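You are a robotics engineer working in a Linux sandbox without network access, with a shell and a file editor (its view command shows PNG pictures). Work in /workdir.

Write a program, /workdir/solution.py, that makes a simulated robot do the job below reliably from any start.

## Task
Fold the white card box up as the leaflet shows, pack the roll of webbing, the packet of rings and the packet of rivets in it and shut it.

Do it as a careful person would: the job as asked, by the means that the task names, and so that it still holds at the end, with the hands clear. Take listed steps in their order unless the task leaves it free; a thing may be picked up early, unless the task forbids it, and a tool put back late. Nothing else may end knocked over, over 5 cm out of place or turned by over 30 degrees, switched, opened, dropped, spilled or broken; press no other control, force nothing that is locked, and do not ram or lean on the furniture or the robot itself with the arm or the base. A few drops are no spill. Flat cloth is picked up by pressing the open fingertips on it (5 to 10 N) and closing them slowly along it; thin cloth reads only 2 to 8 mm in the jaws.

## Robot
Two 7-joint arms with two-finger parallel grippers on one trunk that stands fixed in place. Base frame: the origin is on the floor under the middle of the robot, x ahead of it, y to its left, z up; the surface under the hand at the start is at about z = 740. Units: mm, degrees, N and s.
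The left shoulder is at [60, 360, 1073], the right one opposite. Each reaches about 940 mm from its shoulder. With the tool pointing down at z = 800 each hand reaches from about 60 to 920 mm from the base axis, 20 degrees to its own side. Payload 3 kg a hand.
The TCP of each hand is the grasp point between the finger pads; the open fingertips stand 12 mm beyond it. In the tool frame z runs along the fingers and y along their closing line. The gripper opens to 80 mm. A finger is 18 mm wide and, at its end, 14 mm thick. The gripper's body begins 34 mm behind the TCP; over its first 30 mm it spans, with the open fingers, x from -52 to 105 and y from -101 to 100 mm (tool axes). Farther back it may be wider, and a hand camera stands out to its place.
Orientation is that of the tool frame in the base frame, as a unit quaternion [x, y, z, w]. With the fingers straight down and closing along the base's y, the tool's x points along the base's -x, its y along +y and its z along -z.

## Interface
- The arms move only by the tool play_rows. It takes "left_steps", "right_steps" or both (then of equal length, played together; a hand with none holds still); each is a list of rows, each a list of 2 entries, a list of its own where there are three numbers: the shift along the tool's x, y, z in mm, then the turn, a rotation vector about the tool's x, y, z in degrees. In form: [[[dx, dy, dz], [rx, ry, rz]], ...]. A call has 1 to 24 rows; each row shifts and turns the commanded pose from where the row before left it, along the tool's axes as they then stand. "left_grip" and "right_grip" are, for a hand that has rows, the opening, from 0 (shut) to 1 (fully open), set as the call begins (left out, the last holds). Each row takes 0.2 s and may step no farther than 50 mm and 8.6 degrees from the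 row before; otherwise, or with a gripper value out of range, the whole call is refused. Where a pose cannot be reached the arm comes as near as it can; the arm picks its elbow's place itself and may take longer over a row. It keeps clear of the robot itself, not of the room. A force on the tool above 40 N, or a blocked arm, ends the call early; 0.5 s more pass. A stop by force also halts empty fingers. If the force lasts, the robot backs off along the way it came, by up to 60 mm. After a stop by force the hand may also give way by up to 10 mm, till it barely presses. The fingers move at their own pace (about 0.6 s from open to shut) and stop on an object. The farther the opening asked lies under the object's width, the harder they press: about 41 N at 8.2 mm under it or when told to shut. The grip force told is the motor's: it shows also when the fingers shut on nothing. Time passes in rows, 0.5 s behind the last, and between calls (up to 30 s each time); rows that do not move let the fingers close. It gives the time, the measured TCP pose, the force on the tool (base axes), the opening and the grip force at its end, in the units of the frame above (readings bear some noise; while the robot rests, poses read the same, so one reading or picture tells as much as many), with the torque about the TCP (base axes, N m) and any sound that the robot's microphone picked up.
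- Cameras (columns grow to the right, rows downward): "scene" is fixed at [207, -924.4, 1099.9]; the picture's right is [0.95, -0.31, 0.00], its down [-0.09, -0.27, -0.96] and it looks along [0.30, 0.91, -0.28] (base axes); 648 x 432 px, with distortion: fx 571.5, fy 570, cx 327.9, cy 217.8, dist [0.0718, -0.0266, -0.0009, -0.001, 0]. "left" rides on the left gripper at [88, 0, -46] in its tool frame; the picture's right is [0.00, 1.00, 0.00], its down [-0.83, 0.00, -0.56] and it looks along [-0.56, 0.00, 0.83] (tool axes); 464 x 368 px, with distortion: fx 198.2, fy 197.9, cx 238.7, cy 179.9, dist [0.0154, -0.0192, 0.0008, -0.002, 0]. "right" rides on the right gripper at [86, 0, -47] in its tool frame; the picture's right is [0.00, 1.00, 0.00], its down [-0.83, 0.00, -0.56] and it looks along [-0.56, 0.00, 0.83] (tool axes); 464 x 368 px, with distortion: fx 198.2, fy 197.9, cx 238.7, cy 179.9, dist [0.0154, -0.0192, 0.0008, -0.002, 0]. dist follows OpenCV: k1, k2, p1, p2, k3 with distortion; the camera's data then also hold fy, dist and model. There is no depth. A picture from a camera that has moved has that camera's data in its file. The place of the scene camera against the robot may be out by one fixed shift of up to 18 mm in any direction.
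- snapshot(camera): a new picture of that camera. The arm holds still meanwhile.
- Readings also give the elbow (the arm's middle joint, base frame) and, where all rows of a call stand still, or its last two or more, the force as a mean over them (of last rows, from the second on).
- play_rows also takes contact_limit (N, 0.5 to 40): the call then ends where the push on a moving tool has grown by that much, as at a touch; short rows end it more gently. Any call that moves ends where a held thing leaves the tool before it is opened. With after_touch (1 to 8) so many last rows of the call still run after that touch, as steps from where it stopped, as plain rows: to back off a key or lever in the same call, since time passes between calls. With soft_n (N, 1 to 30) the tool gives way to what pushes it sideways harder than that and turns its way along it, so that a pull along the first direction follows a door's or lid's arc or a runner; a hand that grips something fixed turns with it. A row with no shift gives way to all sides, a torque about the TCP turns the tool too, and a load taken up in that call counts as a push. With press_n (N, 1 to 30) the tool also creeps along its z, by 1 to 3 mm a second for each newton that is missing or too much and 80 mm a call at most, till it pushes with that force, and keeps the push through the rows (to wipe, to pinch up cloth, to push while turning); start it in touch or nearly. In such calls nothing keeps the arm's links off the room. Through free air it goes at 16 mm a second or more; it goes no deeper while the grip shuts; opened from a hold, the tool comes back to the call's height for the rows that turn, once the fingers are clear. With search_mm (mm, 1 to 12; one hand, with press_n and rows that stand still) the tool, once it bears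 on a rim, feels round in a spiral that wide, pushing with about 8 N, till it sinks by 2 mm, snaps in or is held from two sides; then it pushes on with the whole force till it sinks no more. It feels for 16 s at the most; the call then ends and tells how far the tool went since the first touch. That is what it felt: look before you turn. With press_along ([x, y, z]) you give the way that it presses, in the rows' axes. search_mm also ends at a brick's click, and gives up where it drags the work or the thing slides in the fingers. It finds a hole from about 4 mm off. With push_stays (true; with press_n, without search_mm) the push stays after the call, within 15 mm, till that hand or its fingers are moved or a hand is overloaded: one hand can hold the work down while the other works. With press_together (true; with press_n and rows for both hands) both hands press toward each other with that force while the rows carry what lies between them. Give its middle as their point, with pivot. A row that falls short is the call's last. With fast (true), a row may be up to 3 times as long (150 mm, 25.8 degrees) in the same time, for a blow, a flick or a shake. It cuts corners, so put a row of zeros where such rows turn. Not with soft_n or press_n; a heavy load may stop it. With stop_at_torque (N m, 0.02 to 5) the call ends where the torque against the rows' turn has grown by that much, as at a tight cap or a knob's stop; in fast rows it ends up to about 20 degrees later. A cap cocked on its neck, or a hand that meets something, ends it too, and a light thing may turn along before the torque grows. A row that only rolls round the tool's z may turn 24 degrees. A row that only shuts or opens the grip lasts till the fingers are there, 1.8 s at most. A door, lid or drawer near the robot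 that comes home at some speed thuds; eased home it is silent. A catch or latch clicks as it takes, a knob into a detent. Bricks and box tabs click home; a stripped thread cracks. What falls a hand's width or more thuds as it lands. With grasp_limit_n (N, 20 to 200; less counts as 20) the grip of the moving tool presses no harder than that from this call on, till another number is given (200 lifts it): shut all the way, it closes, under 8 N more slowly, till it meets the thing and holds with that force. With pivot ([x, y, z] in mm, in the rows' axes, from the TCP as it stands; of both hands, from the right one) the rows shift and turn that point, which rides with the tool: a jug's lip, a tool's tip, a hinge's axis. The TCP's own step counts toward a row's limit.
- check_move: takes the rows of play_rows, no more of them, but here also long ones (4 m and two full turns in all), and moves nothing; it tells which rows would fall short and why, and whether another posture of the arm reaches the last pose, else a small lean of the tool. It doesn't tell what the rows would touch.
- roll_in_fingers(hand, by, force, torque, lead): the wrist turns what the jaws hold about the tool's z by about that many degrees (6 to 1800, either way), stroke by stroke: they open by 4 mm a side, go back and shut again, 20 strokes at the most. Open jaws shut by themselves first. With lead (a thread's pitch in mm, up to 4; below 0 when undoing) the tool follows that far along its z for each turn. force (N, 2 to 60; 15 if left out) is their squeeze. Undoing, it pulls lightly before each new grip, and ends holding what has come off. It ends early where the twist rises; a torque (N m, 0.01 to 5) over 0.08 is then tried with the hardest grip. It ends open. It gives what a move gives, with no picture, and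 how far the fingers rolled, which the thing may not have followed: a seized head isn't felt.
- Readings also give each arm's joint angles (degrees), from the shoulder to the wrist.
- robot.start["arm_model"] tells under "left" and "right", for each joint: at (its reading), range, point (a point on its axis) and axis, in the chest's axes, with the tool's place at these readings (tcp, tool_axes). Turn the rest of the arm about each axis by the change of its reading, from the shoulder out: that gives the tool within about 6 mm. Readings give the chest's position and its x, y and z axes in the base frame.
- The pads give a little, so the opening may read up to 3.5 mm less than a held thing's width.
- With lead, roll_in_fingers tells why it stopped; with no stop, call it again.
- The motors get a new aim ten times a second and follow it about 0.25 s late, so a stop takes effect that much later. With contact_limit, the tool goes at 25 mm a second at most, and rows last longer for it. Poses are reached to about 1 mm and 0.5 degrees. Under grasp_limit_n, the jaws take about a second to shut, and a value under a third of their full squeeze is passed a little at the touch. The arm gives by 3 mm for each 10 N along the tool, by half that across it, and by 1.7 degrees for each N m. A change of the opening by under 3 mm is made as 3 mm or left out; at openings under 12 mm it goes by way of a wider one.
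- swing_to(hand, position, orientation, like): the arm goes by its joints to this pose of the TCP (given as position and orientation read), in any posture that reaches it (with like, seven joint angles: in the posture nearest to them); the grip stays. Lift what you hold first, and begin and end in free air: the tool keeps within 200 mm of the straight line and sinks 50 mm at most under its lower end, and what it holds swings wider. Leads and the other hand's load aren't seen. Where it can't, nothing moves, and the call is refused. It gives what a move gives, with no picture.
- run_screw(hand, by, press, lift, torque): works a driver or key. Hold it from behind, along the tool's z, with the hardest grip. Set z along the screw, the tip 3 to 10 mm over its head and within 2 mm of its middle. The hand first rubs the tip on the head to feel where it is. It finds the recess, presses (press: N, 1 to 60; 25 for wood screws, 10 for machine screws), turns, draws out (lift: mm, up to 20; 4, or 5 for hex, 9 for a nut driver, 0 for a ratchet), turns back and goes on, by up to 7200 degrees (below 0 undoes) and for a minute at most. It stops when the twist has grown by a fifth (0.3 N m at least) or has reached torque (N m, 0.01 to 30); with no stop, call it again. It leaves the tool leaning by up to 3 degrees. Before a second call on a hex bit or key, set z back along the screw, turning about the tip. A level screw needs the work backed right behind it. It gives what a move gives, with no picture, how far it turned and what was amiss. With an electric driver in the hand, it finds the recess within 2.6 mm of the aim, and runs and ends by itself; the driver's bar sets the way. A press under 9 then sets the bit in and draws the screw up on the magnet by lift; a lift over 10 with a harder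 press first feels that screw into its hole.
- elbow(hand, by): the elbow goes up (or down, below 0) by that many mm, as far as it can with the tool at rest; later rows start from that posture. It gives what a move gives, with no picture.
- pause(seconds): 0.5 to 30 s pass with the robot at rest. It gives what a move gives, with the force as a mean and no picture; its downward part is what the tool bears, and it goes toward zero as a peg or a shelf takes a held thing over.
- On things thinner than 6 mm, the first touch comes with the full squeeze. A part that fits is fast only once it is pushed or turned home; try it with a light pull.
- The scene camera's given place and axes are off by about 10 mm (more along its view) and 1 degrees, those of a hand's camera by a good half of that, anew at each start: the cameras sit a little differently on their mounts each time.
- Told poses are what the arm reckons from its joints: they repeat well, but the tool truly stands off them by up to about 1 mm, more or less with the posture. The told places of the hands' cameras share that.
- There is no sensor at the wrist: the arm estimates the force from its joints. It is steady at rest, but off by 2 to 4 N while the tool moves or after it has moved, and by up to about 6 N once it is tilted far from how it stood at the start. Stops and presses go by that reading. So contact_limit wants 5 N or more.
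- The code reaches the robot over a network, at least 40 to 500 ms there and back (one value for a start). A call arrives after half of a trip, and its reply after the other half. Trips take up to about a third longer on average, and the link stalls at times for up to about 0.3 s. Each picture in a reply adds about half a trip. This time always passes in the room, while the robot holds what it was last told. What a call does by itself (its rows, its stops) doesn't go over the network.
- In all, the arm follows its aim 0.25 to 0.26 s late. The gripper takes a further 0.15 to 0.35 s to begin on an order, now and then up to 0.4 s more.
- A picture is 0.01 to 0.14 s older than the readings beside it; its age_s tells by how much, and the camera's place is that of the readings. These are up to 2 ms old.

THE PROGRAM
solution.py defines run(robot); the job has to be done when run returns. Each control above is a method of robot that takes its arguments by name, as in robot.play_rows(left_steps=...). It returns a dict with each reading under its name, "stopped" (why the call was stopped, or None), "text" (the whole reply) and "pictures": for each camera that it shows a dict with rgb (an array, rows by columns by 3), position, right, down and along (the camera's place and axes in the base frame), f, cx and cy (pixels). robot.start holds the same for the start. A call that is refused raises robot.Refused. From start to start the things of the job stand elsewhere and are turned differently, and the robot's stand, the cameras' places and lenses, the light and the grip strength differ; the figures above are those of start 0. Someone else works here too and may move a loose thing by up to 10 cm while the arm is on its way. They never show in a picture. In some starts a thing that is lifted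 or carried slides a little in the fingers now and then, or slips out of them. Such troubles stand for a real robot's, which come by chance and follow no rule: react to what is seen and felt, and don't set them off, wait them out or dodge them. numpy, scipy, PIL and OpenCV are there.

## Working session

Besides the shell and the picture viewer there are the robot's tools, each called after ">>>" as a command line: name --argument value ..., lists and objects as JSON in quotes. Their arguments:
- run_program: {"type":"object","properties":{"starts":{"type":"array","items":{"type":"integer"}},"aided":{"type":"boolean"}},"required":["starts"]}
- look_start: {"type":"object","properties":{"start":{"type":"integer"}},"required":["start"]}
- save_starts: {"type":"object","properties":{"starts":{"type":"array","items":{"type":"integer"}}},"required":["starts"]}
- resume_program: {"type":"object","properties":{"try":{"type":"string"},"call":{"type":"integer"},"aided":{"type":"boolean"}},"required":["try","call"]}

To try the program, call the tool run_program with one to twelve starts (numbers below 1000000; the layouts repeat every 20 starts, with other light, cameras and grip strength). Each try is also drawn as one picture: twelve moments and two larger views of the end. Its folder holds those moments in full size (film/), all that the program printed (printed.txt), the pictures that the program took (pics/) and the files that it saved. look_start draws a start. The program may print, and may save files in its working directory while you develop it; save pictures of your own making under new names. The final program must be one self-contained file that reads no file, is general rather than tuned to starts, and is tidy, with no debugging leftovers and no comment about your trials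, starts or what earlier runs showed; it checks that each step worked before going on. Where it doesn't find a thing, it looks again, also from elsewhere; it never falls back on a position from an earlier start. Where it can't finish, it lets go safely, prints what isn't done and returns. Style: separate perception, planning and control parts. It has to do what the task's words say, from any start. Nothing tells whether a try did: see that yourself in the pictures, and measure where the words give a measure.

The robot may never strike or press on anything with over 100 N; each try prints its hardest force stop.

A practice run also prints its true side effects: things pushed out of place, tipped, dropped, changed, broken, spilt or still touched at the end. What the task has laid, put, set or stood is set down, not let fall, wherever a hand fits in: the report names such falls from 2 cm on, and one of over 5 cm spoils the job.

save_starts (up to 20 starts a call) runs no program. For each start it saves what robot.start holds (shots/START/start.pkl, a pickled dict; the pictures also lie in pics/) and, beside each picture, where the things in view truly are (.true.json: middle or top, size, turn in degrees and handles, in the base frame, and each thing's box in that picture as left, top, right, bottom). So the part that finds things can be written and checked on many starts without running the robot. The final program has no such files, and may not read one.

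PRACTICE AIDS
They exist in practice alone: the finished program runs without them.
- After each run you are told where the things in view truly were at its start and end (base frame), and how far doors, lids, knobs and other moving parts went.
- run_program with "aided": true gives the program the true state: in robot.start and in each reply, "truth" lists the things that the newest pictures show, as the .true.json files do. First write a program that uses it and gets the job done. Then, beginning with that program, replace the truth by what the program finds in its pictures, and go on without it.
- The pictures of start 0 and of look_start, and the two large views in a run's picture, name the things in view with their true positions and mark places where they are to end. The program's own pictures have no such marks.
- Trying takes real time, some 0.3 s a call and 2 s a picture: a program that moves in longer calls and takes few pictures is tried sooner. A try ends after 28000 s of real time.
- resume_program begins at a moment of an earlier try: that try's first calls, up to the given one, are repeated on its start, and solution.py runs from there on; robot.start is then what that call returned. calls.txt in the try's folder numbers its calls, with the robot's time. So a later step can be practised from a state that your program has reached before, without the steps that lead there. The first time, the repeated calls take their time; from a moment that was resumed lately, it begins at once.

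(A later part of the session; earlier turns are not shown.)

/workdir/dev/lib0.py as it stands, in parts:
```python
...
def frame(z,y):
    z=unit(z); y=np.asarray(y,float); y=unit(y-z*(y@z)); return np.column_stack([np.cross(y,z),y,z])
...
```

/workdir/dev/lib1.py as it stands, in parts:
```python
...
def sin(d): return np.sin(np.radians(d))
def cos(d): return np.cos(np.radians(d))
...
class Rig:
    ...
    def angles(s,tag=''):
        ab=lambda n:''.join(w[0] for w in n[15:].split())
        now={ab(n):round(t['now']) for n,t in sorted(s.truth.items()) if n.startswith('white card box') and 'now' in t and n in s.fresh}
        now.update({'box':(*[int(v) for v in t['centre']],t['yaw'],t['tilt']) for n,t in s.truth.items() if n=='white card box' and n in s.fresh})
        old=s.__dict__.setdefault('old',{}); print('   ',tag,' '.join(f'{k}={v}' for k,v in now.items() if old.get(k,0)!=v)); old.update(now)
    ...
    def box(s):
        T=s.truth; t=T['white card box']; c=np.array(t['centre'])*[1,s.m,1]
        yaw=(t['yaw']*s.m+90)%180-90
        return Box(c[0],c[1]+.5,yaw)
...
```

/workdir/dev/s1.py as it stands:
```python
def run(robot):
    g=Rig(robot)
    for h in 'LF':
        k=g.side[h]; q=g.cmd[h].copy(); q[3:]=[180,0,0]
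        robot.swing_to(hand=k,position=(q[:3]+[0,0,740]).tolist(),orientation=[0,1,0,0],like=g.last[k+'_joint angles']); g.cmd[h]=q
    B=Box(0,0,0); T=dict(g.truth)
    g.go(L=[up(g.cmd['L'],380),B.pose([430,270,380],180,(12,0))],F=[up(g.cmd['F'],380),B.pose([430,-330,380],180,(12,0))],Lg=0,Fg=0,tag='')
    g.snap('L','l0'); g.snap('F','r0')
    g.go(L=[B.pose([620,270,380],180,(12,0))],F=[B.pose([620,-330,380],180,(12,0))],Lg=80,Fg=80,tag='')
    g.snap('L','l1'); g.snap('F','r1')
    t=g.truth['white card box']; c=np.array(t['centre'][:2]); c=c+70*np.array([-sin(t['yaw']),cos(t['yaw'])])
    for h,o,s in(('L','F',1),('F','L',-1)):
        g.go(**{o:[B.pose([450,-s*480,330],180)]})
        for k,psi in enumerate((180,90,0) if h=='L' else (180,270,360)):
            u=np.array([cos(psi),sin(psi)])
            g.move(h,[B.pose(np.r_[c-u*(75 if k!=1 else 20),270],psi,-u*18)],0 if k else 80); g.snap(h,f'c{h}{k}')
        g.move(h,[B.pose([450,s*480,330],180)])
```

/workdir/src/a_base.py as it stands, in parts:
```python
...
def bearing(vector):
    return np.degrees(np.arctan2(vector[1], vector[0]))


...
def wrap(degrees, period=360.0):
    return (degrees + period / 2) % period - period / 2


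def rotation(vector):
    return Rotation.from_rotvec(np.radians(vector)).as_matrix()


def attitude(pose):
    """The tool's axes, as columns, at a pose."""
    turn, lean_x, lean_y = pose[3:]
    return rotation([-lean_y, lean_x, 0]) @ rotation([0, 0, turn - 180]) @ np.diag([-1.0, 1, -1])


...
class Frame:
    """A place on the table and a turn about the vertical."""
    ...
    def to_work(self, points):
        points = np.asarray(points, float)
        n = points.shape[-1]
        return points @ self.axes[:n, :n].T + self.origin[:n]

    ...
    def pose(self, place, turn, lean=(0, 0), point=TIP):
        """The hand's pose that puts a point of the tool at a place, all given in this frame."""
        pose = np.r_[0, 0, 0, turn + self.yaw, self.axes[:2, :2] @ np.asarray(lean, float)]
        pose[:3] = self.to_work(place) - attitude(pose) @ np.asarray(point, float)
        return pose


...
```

```bash
cd /workdir/src && cat > b_model.py <<'E'


# ======================================================================================
# The box and the things to pack
# ======================================================================================
# The box's own frame has its origin under the middle of the base and y toward the lid; +x is the
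# side far from the robot.  A crease's angle is 0 while flat and 90 in the finished box.

CARD = 2.8
FAR, NEAR = 1, -1
SIDE_HINGE, SIDE_DEPTH = 91.5, 52.0
EAR_HINGE = 83.0
FRONT_HINGE, WALL_DEPTH, RIM_DEPTH, INNER_DEPTH = -87.0, 51.0, 7.0, 50.0
BACK_HINGE, LID_DEPTH = 86.0, 163.0
LID_HINGE = BACK_HINGE + WALL_DEPTH
FLAP_HINGE = LID_HINGE + LID_DEPTH
WING_HINGE, TUCK_DEPTH = 87.0, 42.0
WALL_TOP = 54.0


def part(sign, name):
    return ("far " if sign == FAR else "near ") + name


@dataclass(frozen=True)
class Panel:
    parent: str
    hinge: tuple
    axis: tuple
    outline: list


def cut_pattern():
    def whole(half):
        return half + [(-x, y) for x, y in reversed(half)]

    panels = {
        "base": Panel("", (0, 0), (1, 0), whole([(SIDE_HINGE, FRONT_HINGE), (SIDE_HINGE, BACK_HINGE)])),
        "front wall": Panel("base", (0, FRONT_HINGE), (-1, 0), whole([(93, -138), (93, FRONT_HINGE)])),
        "rim": Panel("front wall", (0, -138), (-1, 0), whole([(90, -145), (90, -138)])),
        "inner wall": Panel("rim", (0, -145), (-1, 0), whole([(86, -195), (88, -145)])),
        "back wall": Panel("base", (0, BACK_HINGE), (1, 0), whole([(93, BACK_HINGE), (93, LID_HINGE)])),
        "lid": Panel("back wall", (0, LID_HINGE), (1, 0), whole([(WING_HINGE, LID_HINGE), (WING_HINGE, FLAP_HINGE)])),
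        "flap": Panel("lid", (0, FLAP_HINGE), (1, 0), whole([(85, FLAP_HINGE), (75, 342)])),
    }
    for sign in (FAR, NEAR):
        def sided(outline):
            return [(sign * x, y) for x, y in outline]

        side = part(sign, "side")
        panels[side] = Panel("base", (sign * SIDE_HINGE, 0), (0, -sign),
                             sided([(SIDE_HINGE, -83), (143.5, -83), (143.5, 83), (SIDE_HINGE, 83)]))
        panels[part(sign, "front ear")] = Panel(side, (0, -EAR_HINGE), (-1, 0),
                                                sided([(94, -143), (132, -143), (143, -123), (143, -83), (94, -83)]))
        panels[part(sign, "back ear")] = Panel(side, (0, EAR_HINGE), (1, 0),
                                               sided([(94, 83), (143, 83), (143, 119), (132, 139), (94, 139)]))
        panels[part(sign, "wing")] = Panel("lid", (sign * WING_HINGE, 0), (0, -sign),
                                           sided([(87, 143), (105, 149), (120, 165), (129, 187), (129, 275), (87, 292)]))
    return panels


PANELS = cut_pattern()


@dataclass(frozen=True)
class Box:
    """Where the box lies and how far each crease is folded."""
    frame: Frame
    angles: dict = field(default_factory=dict)

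    def angle(self, name):
        return self.angles.get(name, 0.0)

    def bent(self, angles):
        return Box(self.frame, {**self.angles, **angles})

    def placements(self):
        """For each panel the turn and shift that take flat-card points into the work frame."""
        placed = {"": (self.frame.axes, self.frame.origin)}
        for name, panel in PANELS.items():
            turn, shift = placed[panel.parent]
            if self.angle(name):
                fold = rotation(np.r_[panel.axis, 0] * self.angle(name))
                hinge = np.r_[panel.hinge, CARD / 2]
                turn, shift = turn @ fold, turn @ (hinge - fold @ hinge) + shift
            placed[name] = turn, shift
        return placed

    def slabs(self):
        """For each panel the corners of its two faces."""
        placed = self.placements()
        return {name: np.array([[(x, y, z) for x, y in panel.outline] for z in (0, CARD)]) @ placed[name][0].T
                + placed[name][1] for name, panel in PANELS.items()}


@dataclass(frozen=True)
class Goods:
    """A thing to pack: its size, its colour against the table's wood and its berth in the box."""
    name: str
    length: float
    width: float
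    height: float
    round: bool
    hue: tuple
    berth: Frame

    def corners(self):
        if self.round:
            ring = [(self.length / 2 * cos(a), self.width / 2 * sin(a)) for a in range(0, 360, 15)]
        else:
            ring = [(a * self.length / 2, b * self.width / 2) for a, b in ((1, 1), (-1, 1), (-1, -1), (1, -1))]
        return np.array([(x, y, z) for z in (0, self.height) for x, y in ring])


GOODS = (
    Goods("roll of webbing", 52, 52, 20, True, (0.65, 0.26), Frame(40, 34, 45)),
    Goods("packet of rings", 80, 46, 20, False, (-0.6, 0.0), Frame(-34, 16, 90)),
    Goods("packet of rivets", 62, 40, 20, False, (0.08, -0.83), Frame(36, -26, 0)),
)
E
cat > c_percept.py <<'E'


# ======================================================================================
# Perception
# ======================================================================================

USUAL_WOOD = np.array([0.23, -0.33, 4.7])
CARD_HUE = np.array([-0.2, 0.3])
FINE = 4


class View:
    """A hand camera's picture, freed of lens distortion, with the camera placed in the work frame.

    `mount` is the camera's shift (mm) and turn (degrees) against its told place, in its own axes.
    """

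    def __init__(self, picture, hand_pose, gap, mirror, mount):
        flip = np.array([1.0, mirror, 1.0])
        self.told_place = (np.asarray(picture["position"]) - [0, 0, TABLE_Z]) * flip
        self.told_axes = np.array([picture[k] for k in ("right", "down", "along")]).T * flip[:, None]
        self.mount = mount
        self.focus = np.array([picture["f"], picture.get("fy", picture["f"])])
        self.centre = np.array([picture["cx"], picture["cy"]])
        lens = np.array([[self.focus[0], 0, self.centre[0]], [0, self.focus[1], self.centre[1]], [0, 0, 1]])
        self.shape = picture["rgb"].shape[:2]
        maps = cv2.initUndistortRectifyMap(lens, np.asarray(picture.get("dist", np.zeros(5)), float), None, lens,
                                           self.shape[::-1], cv2.CV_32FC1)
        self.rgb = cv2.remap(picture["rgb"].astype(np.float32), *maps, cv2.INTER_CUBIC).clip(0, 255)
        inside = cv2.remap(np.ones(self.shape, np.uint8), *maps, cv2.INTER_NEAREST)
        inside = cv2.erode(inside, np.ones((7, 7), np.uint8), borderValue=0)
        self.usable = (inside > 0) & ~self._own_hand(hand_pose, gap)
        self._colours()

    def _own_hand(self, pose, gap):
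        half = gap / 2
        pieces = [[(x, s * y, z) for x in (-10, 10) for y, z in ((half - 2, 13), (half + 15, 13), (half - 2, -34), (half + 29, -34))]
                  for s in (-1, 1)]
        pieces.append([(x, y, -34) for x in (-30, 33) for y in (-100, 100)])
        mask = np.zeros(self.shape, np.uint8)
        for piece in pieces:
            pixels = self.project(pose[:3] + np.array(piece) @ attitude(pose).T)
            cv2.fillConvexPoly(mask, cv2.convexHull(pixels.round().astype(np.int32)), 1)
        return cv2.dilate(mask, np.ones((31, 31), np.uint8)) > 0

    def _colours(self):
        """Hue and brightness against the table's wood, which takes out the camera's colour cast."""
        red, green, blue = np.log(cv2.GaussianBlur(self.rgb, (0, 0), 0.7) + 4).transpose(2, 0, 1)
        colour = np.dstack([red - green, blue - green, green])
        woody = self.usable & (abs(colour[..., 0] - 0.25) < 0.15) & (abs(colour[..., 1] + 0.38) < 0.17) & (green > 3.8)
        colour -= np.median(colour[woody], axis=0) if woody.sum() > 1000 else USUAL_WOOD
        self.hue, self.light = colour[..., :2], colour[..., 2]
        toward_card = self.hue @ CARD_HUE / (CARD_HUE @ CARD_HUE)
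        off_line = np.linalg.norm(self.hue - toward_card.clip(0, 1.3)[..., None] * CARD_HUE, axis=2)
        self.card = toward_card.clip(0, 1) * (off_line < 0.15) * (self.light > -0.45)
        self.wood = (np.linalg.norm(self.hue / [0.09, 0.14], axis=2) < 1) & (self.light > -0.9)

    def camera(self, mount=None):
        mount = self.mount if mount is None else mount
        return self.told_place + self.told_axes @ mount[:3], self.told_axes @ rotation(mount[3:])

    def project(self, points, mount=None):
        place, axes = self.camera(mount)
        local = (np.asarray(points, float) - place) @ axes
        return local[..., :2] / np.maximum(local[..., 2:], 5.0) * self.focus + self.centre

    def on_plane(self, pixels, z):
        place, axes = self.camera()
        rays = np.c_[(np.asarray(pixels, float) - self.centre) / self.focus, np.ones(len(pixels))] @ axes.T
        return place + rays * ((z - place[2]) / np.minimum(rays[:, 2], -0.05))[:, None]

    def cover(self, slabs, fine=1):
        """Which pixels the given convex slabs hide, at `fine` times the picture's resolution."""
        mask = np.zeros((self.shape[0] * fine, self.shape[1] * fine), np.uint8)
        for corners in slabs:
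            pixels = ((self.project(corners.reshape(-1, 3)) + 0.5) * fine - 0.5).clip(-2e4, 2e4)
            cv2.fillConvexPoly(mask, cv2.convexHull((pixels * 16).round().astype(np.int32)), 1, shift=4)
        return mask


def sample(image, pixels, order=1):
    return ndimage.map_coordinates(image, [pixels[..., 1], pixels[..., 0]], order=order,
                                   output=np.float32 if order else None)


def edge_points(outline, spacing=5.0):
    """Points along the edges of a panel's two faces, and the edges' directions there."""
    points, tangents = [], []
    corners = np.array(outline, float)
    for a, b in zip(corners, np.roll(corners, -1, axis=0)):
        length = np.linalg.norm(b - a)
        for along in np.arange(3.0, length - 2.0, spacing):
            for z in (0.0, CARD):
                points.append([*(a + (b - a) * along / length), z])
                tangents.append([*(b - a) / length, 0.0])
    return np.array(points), np.array(tangents)


EDGES = {name: edge_points(panel.outline) for name, panel in PANELS.items()}
EDGE_PANEL = np.concatenate([[name] * len(points) for name, (points, _) in EDGES.items()])


def placed_edges(box):
    placed = box.placements()
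    points = np.vstack([EDGES[name][0] @ placed[name][0].T + placed[name][1] for name in PANELS])
    tangents = np.vstack([EDGES[name][1] @ placed[name][0].T for name in PANELS])
    return points, tangents


@dataclass
class Matches:
    """Points of the box's outline in a view, and where the picture has that outline."""
    view: View
    index: np.ndarray
    normals: np.ndarray
    found: np.ndarray
    expected: int


def match_outline(view, box, reach, panels=None):
    points, tangents = placed_edges(box)
    pixels = view.project(points)
    along = view.project(points + tangents) - pixels
    size = np.linalg.norm(along, axis=1)
    normals = along[:, ::-1] * [1, -1] / np.maximum(size, 1e-6)[:, None]
    cover = view.cover(box.slabs().values(), FINE)

    def covered(distance):
        return sample(cover, (pixels + distance * normals + 0.5) * FINE - 0.5, 0) > 0

    normals[covered(0.55)] *= -1
    keep = covered(-0.55) & covered(-2.5) & ~covered(0.55) & ~covered(2) & ~covered(4) & (size > 0.15)
    for distance in (-reach, reach):
        keep &= sample(view.usable, pixels + distance * normals, 0)
    if panels is not None:
        keep &= np.isin(EDGE_PANEL, panels)
    index = np.flatnonzero(keep)
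    pixels, normals = pixels[index], normals[index]

    steps = np.arange(-reach - 1.0, reach + 1.01, 0.5)
    profile = sample(view.rgb[..., 2], pixels[:, None] + steps[:, None] * normals[:, None])
    drop = profile[:, :-3] - profile[:, 3:]
    best = drop[:, 1:-1].argmax(axis=1) + 1
    rows = np.arange(len(index))
    before, peak, after = (drop[rows, best + k] for k in (-1, 0, 1))
    offset = steps[best] + 0.75 + 0.25 * (after - before) / np.maximum(2 * peak - before - after, 1e-3)
    good = (peak > 0.14 * profile[rows, best]) & (peak >= before) & (peak >= after)
    good &= sample(view.card, pixels + (offset - 2.5)[:, None] * normals) > 0.4
    found = pixels + offset[:, None] * normals
    return Matches(view, index[good], normals[good], found[good], len(index))


def fit_box(views, box, creases=(), panels=None, mounts=(), reaches=(6, 3, 2)):
    """Fit the box's place, the named creases and the given camera mounts to its outline.

    The mounts are changed in place.  Gives the box and the share of its outline that agrees.
    """
    def unpack(values):
        fitted = Box(Frame(*values[:3]), {**box.angles, **dict(zip(creases, values[3:]))})
        return fitted, {id(m): v for m, v in zip(mounts, values[3 + len(creases):].reshape(-1, 6))}

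    def errors(values):
        fitted, trial = unpack(values)
        points = placed_edges(fitted)[0]
        return np.concatenate([((m.view.project(points[m.index], trial.get(id(m.view.mount))) - m.found)
                                * m.normals).sum(axis=1) for m in matches])

    values = np.r_[box.frame.x, box.frame.y, box.frame.yaw, [box.angle(c) for c in creases], np.ravel(mounts)]
    prior = np.r_[values[:3 + len(creases)], np.zeros(6 * len(mounts))]
    spread = np.r_[20, 20, 10, [10] * len(creases), [6, 6, 6, 0.6, 0.6, 0.6] * len(mounts)]
    for reach in reaches:
        matches = [match_outline(view, unpack(values)[0], reach, panels) for view in views]
        if sum(len(m.index) for m in matches) < 20:
            return box, 0.0

        def cost(trial, scale=reach / 4):
            error = errors(trial)
            return np.r_[np.sign(error) * scale * np.sqrt(np.log1p((error / scale) ** 2)), (trial - prior) / spread]

        values = least_squares(cost, values, x_scale=spread, max_nfev=12).x
        for mount in mounts:
            mount[:] = unpack(values)[1][id(mount)]
    return unpack(values)[0], float((abs(errors(values)) < 1.0).sum() / sum(m.expected for m in matches))


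class TableMap:
    """The table from above in square cells: where card, bare wood and other things were seen."""
    CELL = 4.0
    LOW, HIGH = np.array([60.0, -800.0]), np.array([1160.0, 800.0])

    def __init__(self, views):
        xs, ys = (np.arange(a, b, self.CELL) for a, b in zip(self.LOW, self.HIGH))
        self.points = np.stack(np.meshgrid(xs, ys, [0.0], indexing="ij"), axis=-1)[:, :, 0]
        seen, card = np.zeros((2, len(xs), len(ys)), np.float32)
        self.wood = np.zeros(seen.shape, bool)
        for view in views:
            pixels = view.project(self.points)
            usable = sample(view.usable, pixels, 0)
            seen += usable
            card += usable * sample(view.card, pixels)
            self.wood |= usable & sample(view.wood, pixels, 0)
        self.seen = seen > 0
        self.card = card / np.maximum(seen, 1)

    def cells(self, points):
        """Columns and rows, as OpenCV counts them, of points on the table."""
        return ((np.asarray(points)[..., :2] - self.LOW) / self.CELL)[..., ::-1]

    def footprint(self, bodies):
        mask = np.zeros(self.wood.shape, np.uint8)
        for corners in bodies:
            cells = self.cells(np.reshape(corners, (-1, np.shape(corners)[-1])))
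            cv2.fillConvexPoly(mask, cv2.convexHull((cells * 16).round().astype(np.int32)), 1, shift=4)
        return mask > 0


def find_blank(views):
    """Search the whole table for the flat blank; its place is then good to about a centimetre."""
    table = TableMap(views)
    half = 90
    evidence = np.pad((table.card - 0.5) * table.seen, half).astype(np.float32)
    best = (-np.inf, None)
    for yaw in range(0, 360, 4):
        shape = np.zeros((2 * half + 1, 2 * half + 1), np.uint8)
        for corners in Box(Frame(0, 0, yaw)).slabs().values():
            cv2.fillConvexPoly(shape, (corners[0, :, 1::-1] / table.CELL + half).round().astype(np.int32), 1)
        rim = cv2.dilate(shape, np.ones((9, 9), np.uint8)) - shape
        score = cv2.matchTemplate(evidence, (shape / shape.sum() - rim / rim.sum()).astype(np.float32), cv2.TM_CCORR)
        cell = np.unravel_index(score.argmax(), score.shape)
        best = max(best, (score[cell], Frame(*table.points[cell][:2], wrap(yaw))), key=lambda pair: pair[0])
    return Box(best[1]) if best[0] > 0.5 else None
E
cat > /workdir/dev/pt.py <<'E'
import pickle,sys,time,json,numpy as np
np.set_printoptions(precision=2,suppress=True,linewidth=200)
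def load(*names):
    ns={'__name__':'sol'}; import types; m=types.ModuleType('sol'); sys.modules['sol']=m
    exec(compile(''.join(open(f'/workdir/src/{n}.py').read() for n in names),'sol','exec'),m.__dict__); return m
S=load('a_base','b_model','c_percept')
from scipy.spatial.transform import Rotation as Rot
def pose_of(rep,k,m=1):
    M=np.diag([1.,m,1]); p=M@np.array(rep[k+'_position'],float)-[0,0,740]; R=M@Rot.from_quat(rep[k+'_orientation']).as_matrix()@M
    u=-R[:,2]; t=np.hypot(*u[:2]); l=u[:2]/max(t,1e-9)*np.degrees(np.arctan2(t,u[2]))
    x=S.rotation([-l[1],l[0],0]).T@R[:,0]; return np.r_[p,S.bearing(x),l]
def view(f,mounts,m=1):
    p,t,rep=pickle.load(open(f,'rb'))
    k=min(('left','right'),key=lambda k:np.linalg.norm(np.array(rep[k+'_position'])-p['position']))
    v=S.View(p,pose_of(rep,k,m),rep[k+'_finger_gap'],m,mounts[k]); v.truth={x['name']:x for x in (t.get('things',t) if isinstance(t,dict) else t or [])}; return v
def draw(v,box=None,sc=2,reach=3):
    import cv2
    im=v.rgb.copy(); im[~v.usable]*=.5; im=cv2.resize(im.astype(np.uint8),None,fx=sc,fy=sc,interpolation=cv2.INTER_CUBIC)
    if box:
        for c in box.slabs().values(): cv2.polylines(im,[(((v.project(c[1])+.5)*sc-.5)*16).astype(np.int32)],True,(0,120,255),1,cv2.LINE_AA,4)
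        for p in S.match_outline(v,box,reach).found: cv2.circle(im,tuple(((p+.5)*sc-.5).round().astype(int)),1,(255,0,0),-1)
    return im
def save(ims,cols,name='a'):
    from PIL import Image
    h,w=ims[0].shape[:2]; G=np.zeros((h*((len(ims)+cols-1)//cols),w*cols,3),np.uint8)
    for k,i in enumerate(ims): G[k//cols*h:k//cols*h+i.shape[0],k%cols*w:k%cols*w+i.shape[1]]=i
    Image.fromarray(G).save(f'/workdir/view/{name}.png')
E
cat > /workdir/dev/t1.py <<'E'
from pt import *
for s in (5,4,19):
    mounts={k:np.zeros(6) for k in('left','right')}; d=f'/workdir/runs/051_start{s}/'
    V=[view(d+n+'.pkl',mounts) for n in('l0','r0','l1','r1')]
    t=time.time(); b=S.find_blank(V); print(s,b.frame,time.time()-t)
    b,q=S.fit_box(V,b,reaches=(10,6)); print(b.frame,q,time.time()-t)
    if s==19: break
    C=[view(d+f'c{h}{k}.pkl',mounts) for h in 'LF' for k in range(3)]
    for use in (V+C,V+C[1:3]+C[4:],V[:2]+[C[2],C[5]]):
        for m in mounts.values(): m[:]=0
        b2,q=S.fit_box(use,b,mounts=list(mounts.values()),reaches=(10,6,3,2)); print(b2.frame,q,time.time()-t,mounts)
        print('  single',[np.round([(f:=S.fit_box([v],b2,reaches=(3,2))[0].frame).x-b2.frame.x,f.y-b2.frame.y,f.yaw-b2.frame.yaw],1).tolist() for v in C])
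    if s==5: save([draw(C[0],b2,3),draw(V[1],b2,3)],1)
E
cd /workdir/dev; python3 t1.py
```

```text
Traceback (most recent call last):
  File "/workdir/dev/t1.py", line 4, in <module>
    V=[view(d+n+'.pkl',mounts) for n in('l0','r0','l1','r1')]
       ~~~~^^^^^^^^^^^^^^^^^^^
  File "/workdir/dev/pt.py", line 14, in view
    k=min(('left','right'),key=lambda k:np.linalg.norm(np.array(rep[k+'_position'])-p['position']))
  File "/workdir/dev/pt.py", line 14, in <lambda>
    k=min(('left','right'),key=lambda k:np.linalg.norm(np.array(rep[k+'_position'])-p['position']))
                                                                ~~~^^^^^^^^^^^^^^^
KeyError: 'left_position'
```

```bash
cd /workdir/dev; python3 - <<'E'
import pickle
p,t,rep=pickle.load(open('/workdir/runs/051_start5/l0.pkl','rb')); print(rep)
import numpy as np
np.set_printoptions(precision=1,suppress=True,linewidth=200)
from scipy.spatial.transform import Rotation as Rot
o=[]
for i in range(20):
    s=pickle.load(open(f'/workdir/shots/{i}/start.pkl','rb'))
    for k in('left','right'):
        p=s['pictures'][k]; R=Rot.from_quat(s[k+'_orientation']).as_matrix()
        o.append(np.r_[R.T@(p['position']-np.array(s[k+'_position'])),np.degrees(np.arctan2(*(R.T@p['along'])[[0,2]])),p['f'],p['cx'],p['cy'],100*np.array(p['dist'][:2])])
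print(np.min(o,0),np.max(o,0),sep='\n')
E
```

```text
{'stopped': None, 'text': 'taken', 'taken': ''}
[ 83.2  -1.1 -47.7 -34.3 198.2 238.7 179.9   1.5  -1.9]
[ 87.9   1.2 -44.4 -34.1 198.2 238.7 179.9   1.5  -1.9]
```

```bash
cd /workdir/dev; python3 - <<'E'
s=open('pt.py').read()
s=s.replace("""    k=min(('left','right'),key=lambda k:np.linalg.norm(np.array(rep[k+'_position'])-p['position']))
""","""    if 'left_position' not in rep:
        n=f.split('/')[-1][:-4]; k='left' if n[0]=='l' or n[1]=='L' else 'right'
        R=np.array([p['right'],p['down'],p['along']]).T@np.array([[0,1,0],[-.828,0,-.561],[-.561,0,.828]])
        rep={k+'_position':p['position']-R@[86,0,-46],k+'_orientation':Rot.from_matrix(R).as_quat(),k+'_finger_gap':80 if n in('l1','r1','cL0','cF0') else 0}
    else: k=min(('left','right'),key=lambda k:np.linalg.norm(np.array(rep[k+'_position'])-p['position']))
""")
open('pt.py','w').write(s)
E
python3 t1.py
```

```text
5 Frame(x=np.float64(432.0), y=np.float64(-12.0), yaw=12.0) 0.2428877353668213
Frame(x=np.float64(431.7532849894498), y=np.float64(-12.099157144868752), yaw=np.float64(12.755900673407533)) 0.560717196414018 0.29198646545410156
Frame(x=np.float64(439.778583187717), y=np.float64(-8.316333456282283), yaw=np.float64(12.473778210911757)) 0.7601572739187418 0.9330897331237793 {'left': array([ 0.52,  4.76,  2.87, -0.51,  0.31,  0.21]), 'right': array([-1.88,  3.06, -8.61, -0.22, -0.01, -0.04])}
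  single [[-0.2, 0.1, -0.1], [-0.2, 0.3, 0.2], [-0.0, -1.0, -0.0], [0.5, 1.2, -0.2], [-0.3, 1.4, 0.0], [0.5, 0.2, 0.0]]
Frame(x=np.float64(439.6963220938686), y=np.float64(-8.497710878916415), yaw=np.float64(12.491893057973202)) 0.7912133891213389 1.456768274307251 {'left': array([ 0.71,  3.95,  2.96, -0.62,  0.26,  0.24]), 'right': array([-1.87,  3.43, -8.78, -0.2 ,  0.04, -0.09])}
  single [[-0.1, 0.0, -0.1], [-0.2, 0.5, 0.1], [-0.0, -0.8, -0.1], [0.6, 2.0, -0.1], [-0.5, 1.9, 0.1], [0.5, 0.5, -0.2]]
Frame(x=np.float64(440.5367120548071), y=np.float64(-8.711927730955411), yaw=np.float64(12.59672807935368)) 0.8129346314325452 1.865234136581421 {'left': array([ 1.07,  3.63,  3.18, -0.55,  0.22,  0.04]), 'right': array([-1.87,  0.01, -8.58, -0.76,  0.11, -0.32])}
  single [[-1.3, -0.3, -0.0], [-1.0, 1.5, 0.1], [0.0, -0.1, -0.0], [1.0, 1.2, -0.0], [-1.5, 2.5, 0.1], [-0.0, 0.1, -0.0]]
4 Frame(x=np.float64(480.0), y=np.float64(112.0), yaw=156.0) 0.2235422134399414
Frame(x=np.float64(476.43005075684664), y=np.float64(110.23316496884676), yaw=np.float64(157.30055837702938)) 0.4348165495706479 0.27289366722106934
Frame(x=np.float64(474.88077426450315), y=np.float64(108.87000917721441), yaw=np.float64(157.21507927398883)) 0.7760416666666666 0.8303730487823486 {'left': array([ 0.93,  0.01, -8.83,  0.08, -0.25,  0.24]), 'right': array([-0.39,  1.32, -2.84, -0.02,  0.15,  0.27])}
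  single [[-0.0, -0.0, 0.1], [-0.6, -0.1, -0.2], [0.2, 0.2, 0.1], [0.7, -0.6, -0.1], [-0.8, -0.8, -0.3], [0.2, -0.4, -0.1]]
Frame(x=np.float64(474.6190218311855), y=np.float64(109.03200185295093), yaw=np.float64(157.10553163898726)) 0.7841098169717138 1.344024658203125 {'left': array([-0.07,  0.69, -8.9 ,  0.15, -0.17,  0.33]), 'right': array([-1.84,  3.05, -1.97,  0.16,  0.3 ,  0.24])}
  single [[0.4, -0.5, 0.2], [-0.6, -0.5, -0.2], [0.4, 0.0, 0.1], [1.6, -0.9, 0.1], [-0.5, -0.0, -0.0], [-0.3, -0.1, 0.1]]
Frame(x=np.float64(475.43410945953406), y=np.float64(108.82524071569368), yaw=np.float64(156.62171278268738)) 0.7742837176799441 1.7405953407287598 {'left': array([ 0.9 , -1.96, -8.5 , -0.32, -0.43,  0.81]), 'right': array([-3.77,  3.19, -2.05,  0.34,  0.47,  0.55])}
  single [[1.7, 0.4, 0.1], [-1.5, -1.0, -0.1], [0.0, 0.1, 0.0], [-0.0, -0.5, 0.4], [-0.8, -0.9, 0.3], [0.3, -0.4, 0.2]]
19 Frame(x=np.float64(676.0), y=np.float64(-32.0), yaw=24.0) 0.2477273941040039
Frame(x=np.float64(680.6565943565747), y=np.float64(-28.11400214904127), yaw=np.float64(23.81985507892548)) 0.5346676197283774 0.2969670295715332
```

View /workdir/view/a.png

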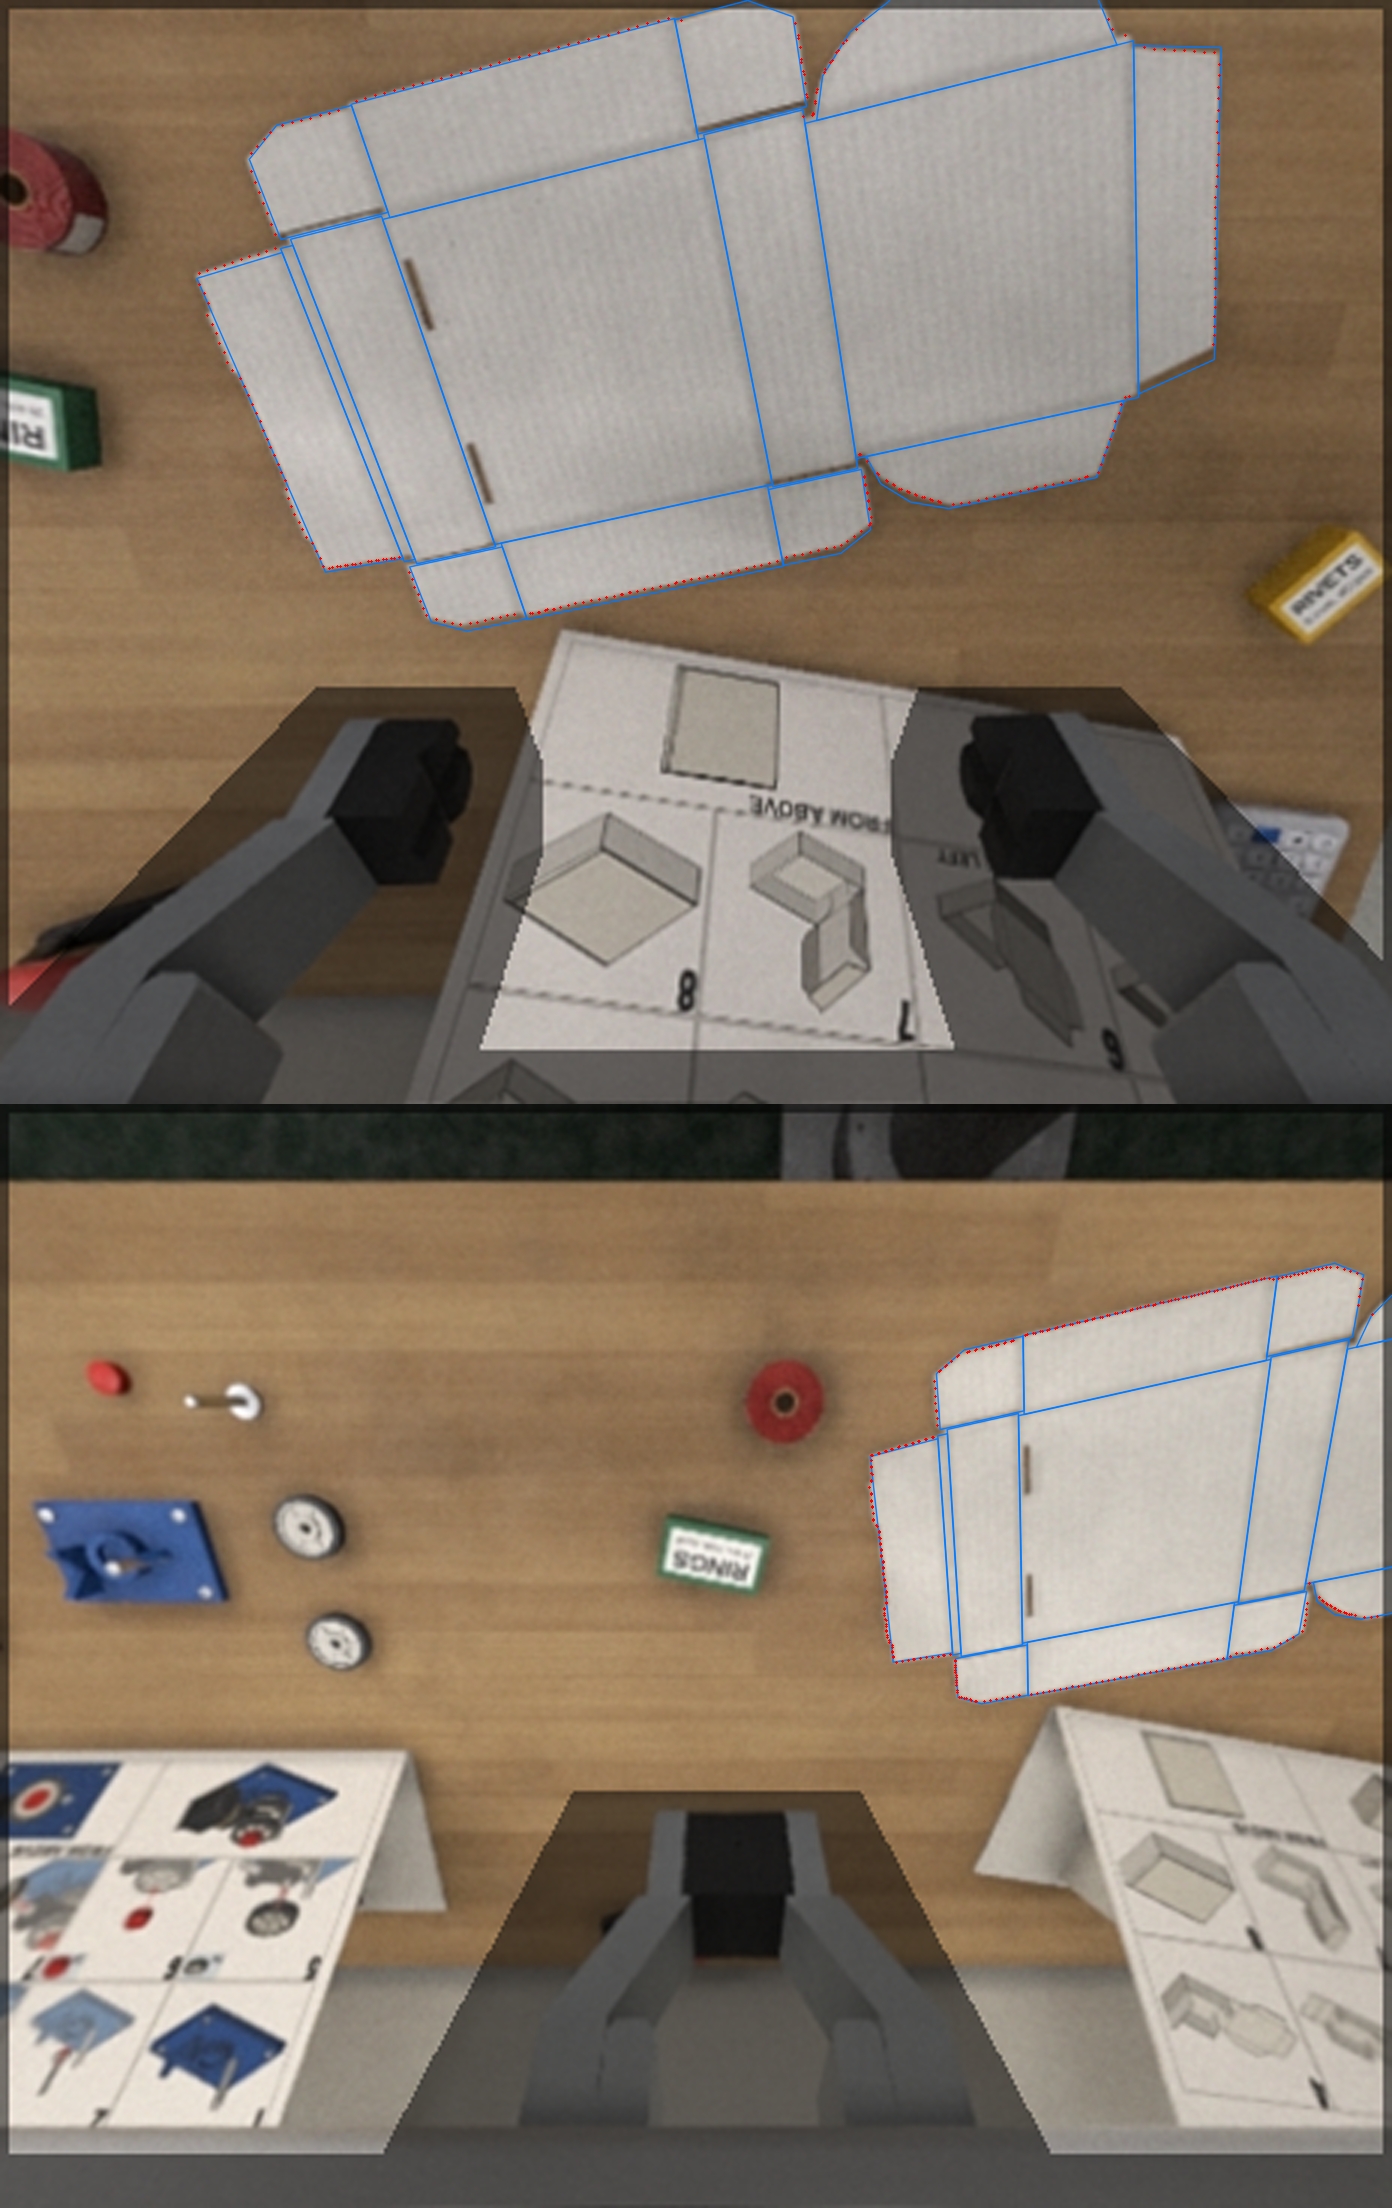

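```bash
cd /workdir/dev; cat > t2.py <<'E'
from pt import *
import cv2
sc=5; xs=np.arange(0,155,1/sc); ys=np.arange(-210,355,1/sc); acc=0; wt=0; res={}
for s in (5,4):
    mounts={k:np.zeros(6) for k in('left','right')}; d=f'/workdir/runs/051_start{s}/'
    V=[view(d+n+'.pkl',mounts) for n in('l0','r0','l1','r1')]; C=[view(d+f'c{h}{k}.pkl',mounts) for h in 'LF' for k in range(3)]
    b=S.find_blank(V); b,q=S.fit_box(V+C,b,mounts=list(mounts.values()),reaches=(10,6,3,2)); print(q,b.frame,mounts)
    for v in C:
        bv,_=S.fit_box([v],b,reaches=(3,2))
        for sx in(1,-1):
            P=bv.frame.to_work(np.stack(np.meshgrid(sx*xs,ys,[2.8],indexing='ij'),-1)[:,:,0]); px=v.project(P)
            u=S.sample(v.usable,px,0); im=S.sample(v.rgb[...,2],px); acc=acc+u*im/np.percentile(im[u],80); wt=wt+u
A=acc/np.maximum(wt,1)
im=np.repeat((np.clip(A*230,0,255)).astype(np.uint8)[...,None],3,2)
for n,p in S.PANELS.items():
    o=np.array(p.outline,float); cv2.polylines(im,[(np.c_[o[:,1]+210,o[:,0]]*sc*16).astype(np.int32)],True,(255,0,0),1,cv2.LINE_AA,4)
save([im[:,:1412],im[:,1413:]],1)
def edge(x=None,y=None,lo=0,hi=0):
    pr=A[:,int((y+210)*sc)] if x is None else A[int(x*sc)]; ax=xs if x is None else ys
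    g=np.abs(np.gradient(cv2.GaussianBlur(pr[:,None],(0,0),3)[:,0])); g[(ax<lo)|(ax>hi)]=0; return round(ax[g.argmax()],1)
print('x at y',{y:edge(y=y,lo=60,hi=152) for y in(-190,-170,-150,-135,-128,-120,-100,-50,0,50,100,115,125,132,152,158,165,172,180,190,200,240,270,280,286,296,305,320,335)})
print('y at x front',{x:edge(x=x,lo=-205,hi=-130) for x in(5,20,28,34,48,62,68,80,105,125)})
print('y at x back',{x:edge(x=x,lo=260,hi=352) for x in(5,40,65,100,110,120)},{x:edge(x=x,lo=130,hi=143) for x in(110,120,128)},{x:edge(x=x,lo=143,hi=190) for x in(98,105,110,115,120,125)})
E
python3 t2.py
```

```text
0.7607984293193717 Frame(x=np.float64(439.7758210053645), y=np.float64(-8.314246155578186), yaw=np.float64(12.466884604620052)) {'left': array([ 0.57,  4.73,  2.84, -0.51,  0.3 ,  0.21]), 'right': array([-1.99,  3.35, -8.52, -0.17, -0.01, -0.01])}
0.7697538860103627 Frame(x=np.float64(474.8975500502802), y=np.float64(108.85982098254564), yaw=np.float64(157.23697721375336)) {'left': array([ 0.97,  0.15, -8.81,  0.1 , -0.25,  0.24]), 'right': array([-0.53,  1.27, -2.9 , -0.03,  0.16,  0.28])}
x at y {-190: np.float64(86.2), -170: np.float64(87.6), -150: np.float64(88.6), -135: np.float64(136.4), -128: np.float64(139.8), -120: np.float64(140.8), -100: np.float64(141.0), -50: np.float64(143.0), 0: np.float64(143.0), 50: np.float64(142.8), 100: np.float64(141.0), 115: np.float64(141.0), 125: np.float64(95.4), 132: np.float64(95.2), 152: np.float64(107.0), 158: np.float64(112.4), 165: np.float64(117.2), 172: np.float64(121.6), 180: np.float64(125.6), 190: np.float64(130.0), 200: np.float64(130.2), 240: np.float64(129.8), 270: np.float64(130.0), 280: np.float64(117.6), 286: np.float64(102.8), 296: np.float64(87.8), 305: np.float64(80.6), 320: np.float64(76.6), 335: np.float64(72.4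)}
y at x front {5: np.float64(-196.2), 20: np.float64(-196.0), 28: np.float64(-196.2), 34: np.float64(-197.8), 48: np.float64(-199.2), 62: np.float64(-199.2), 68: np.float64(-196.6), 80: np.float64(-196.2), 105: np.float64(-146.2), 125: np.float64(-146.0)}
y at x back {5: np.float64(341.6), 40: np.float64(341.8), 65: np.float64(342.0), 100: np.float64(287.2), 110: np.float64(283.4), 120: np.float64(279.2)} {110: np.float64(139.6), 120: np.float64(139.6), 128: np.float64(139.6)} {98: np.float64(145.2), 105: np.float64(149.4), 110: np.float64(155.4), 115: np.float64(161.6), 120: np.float64(169.4), 125: np.float64(179.2)}
```

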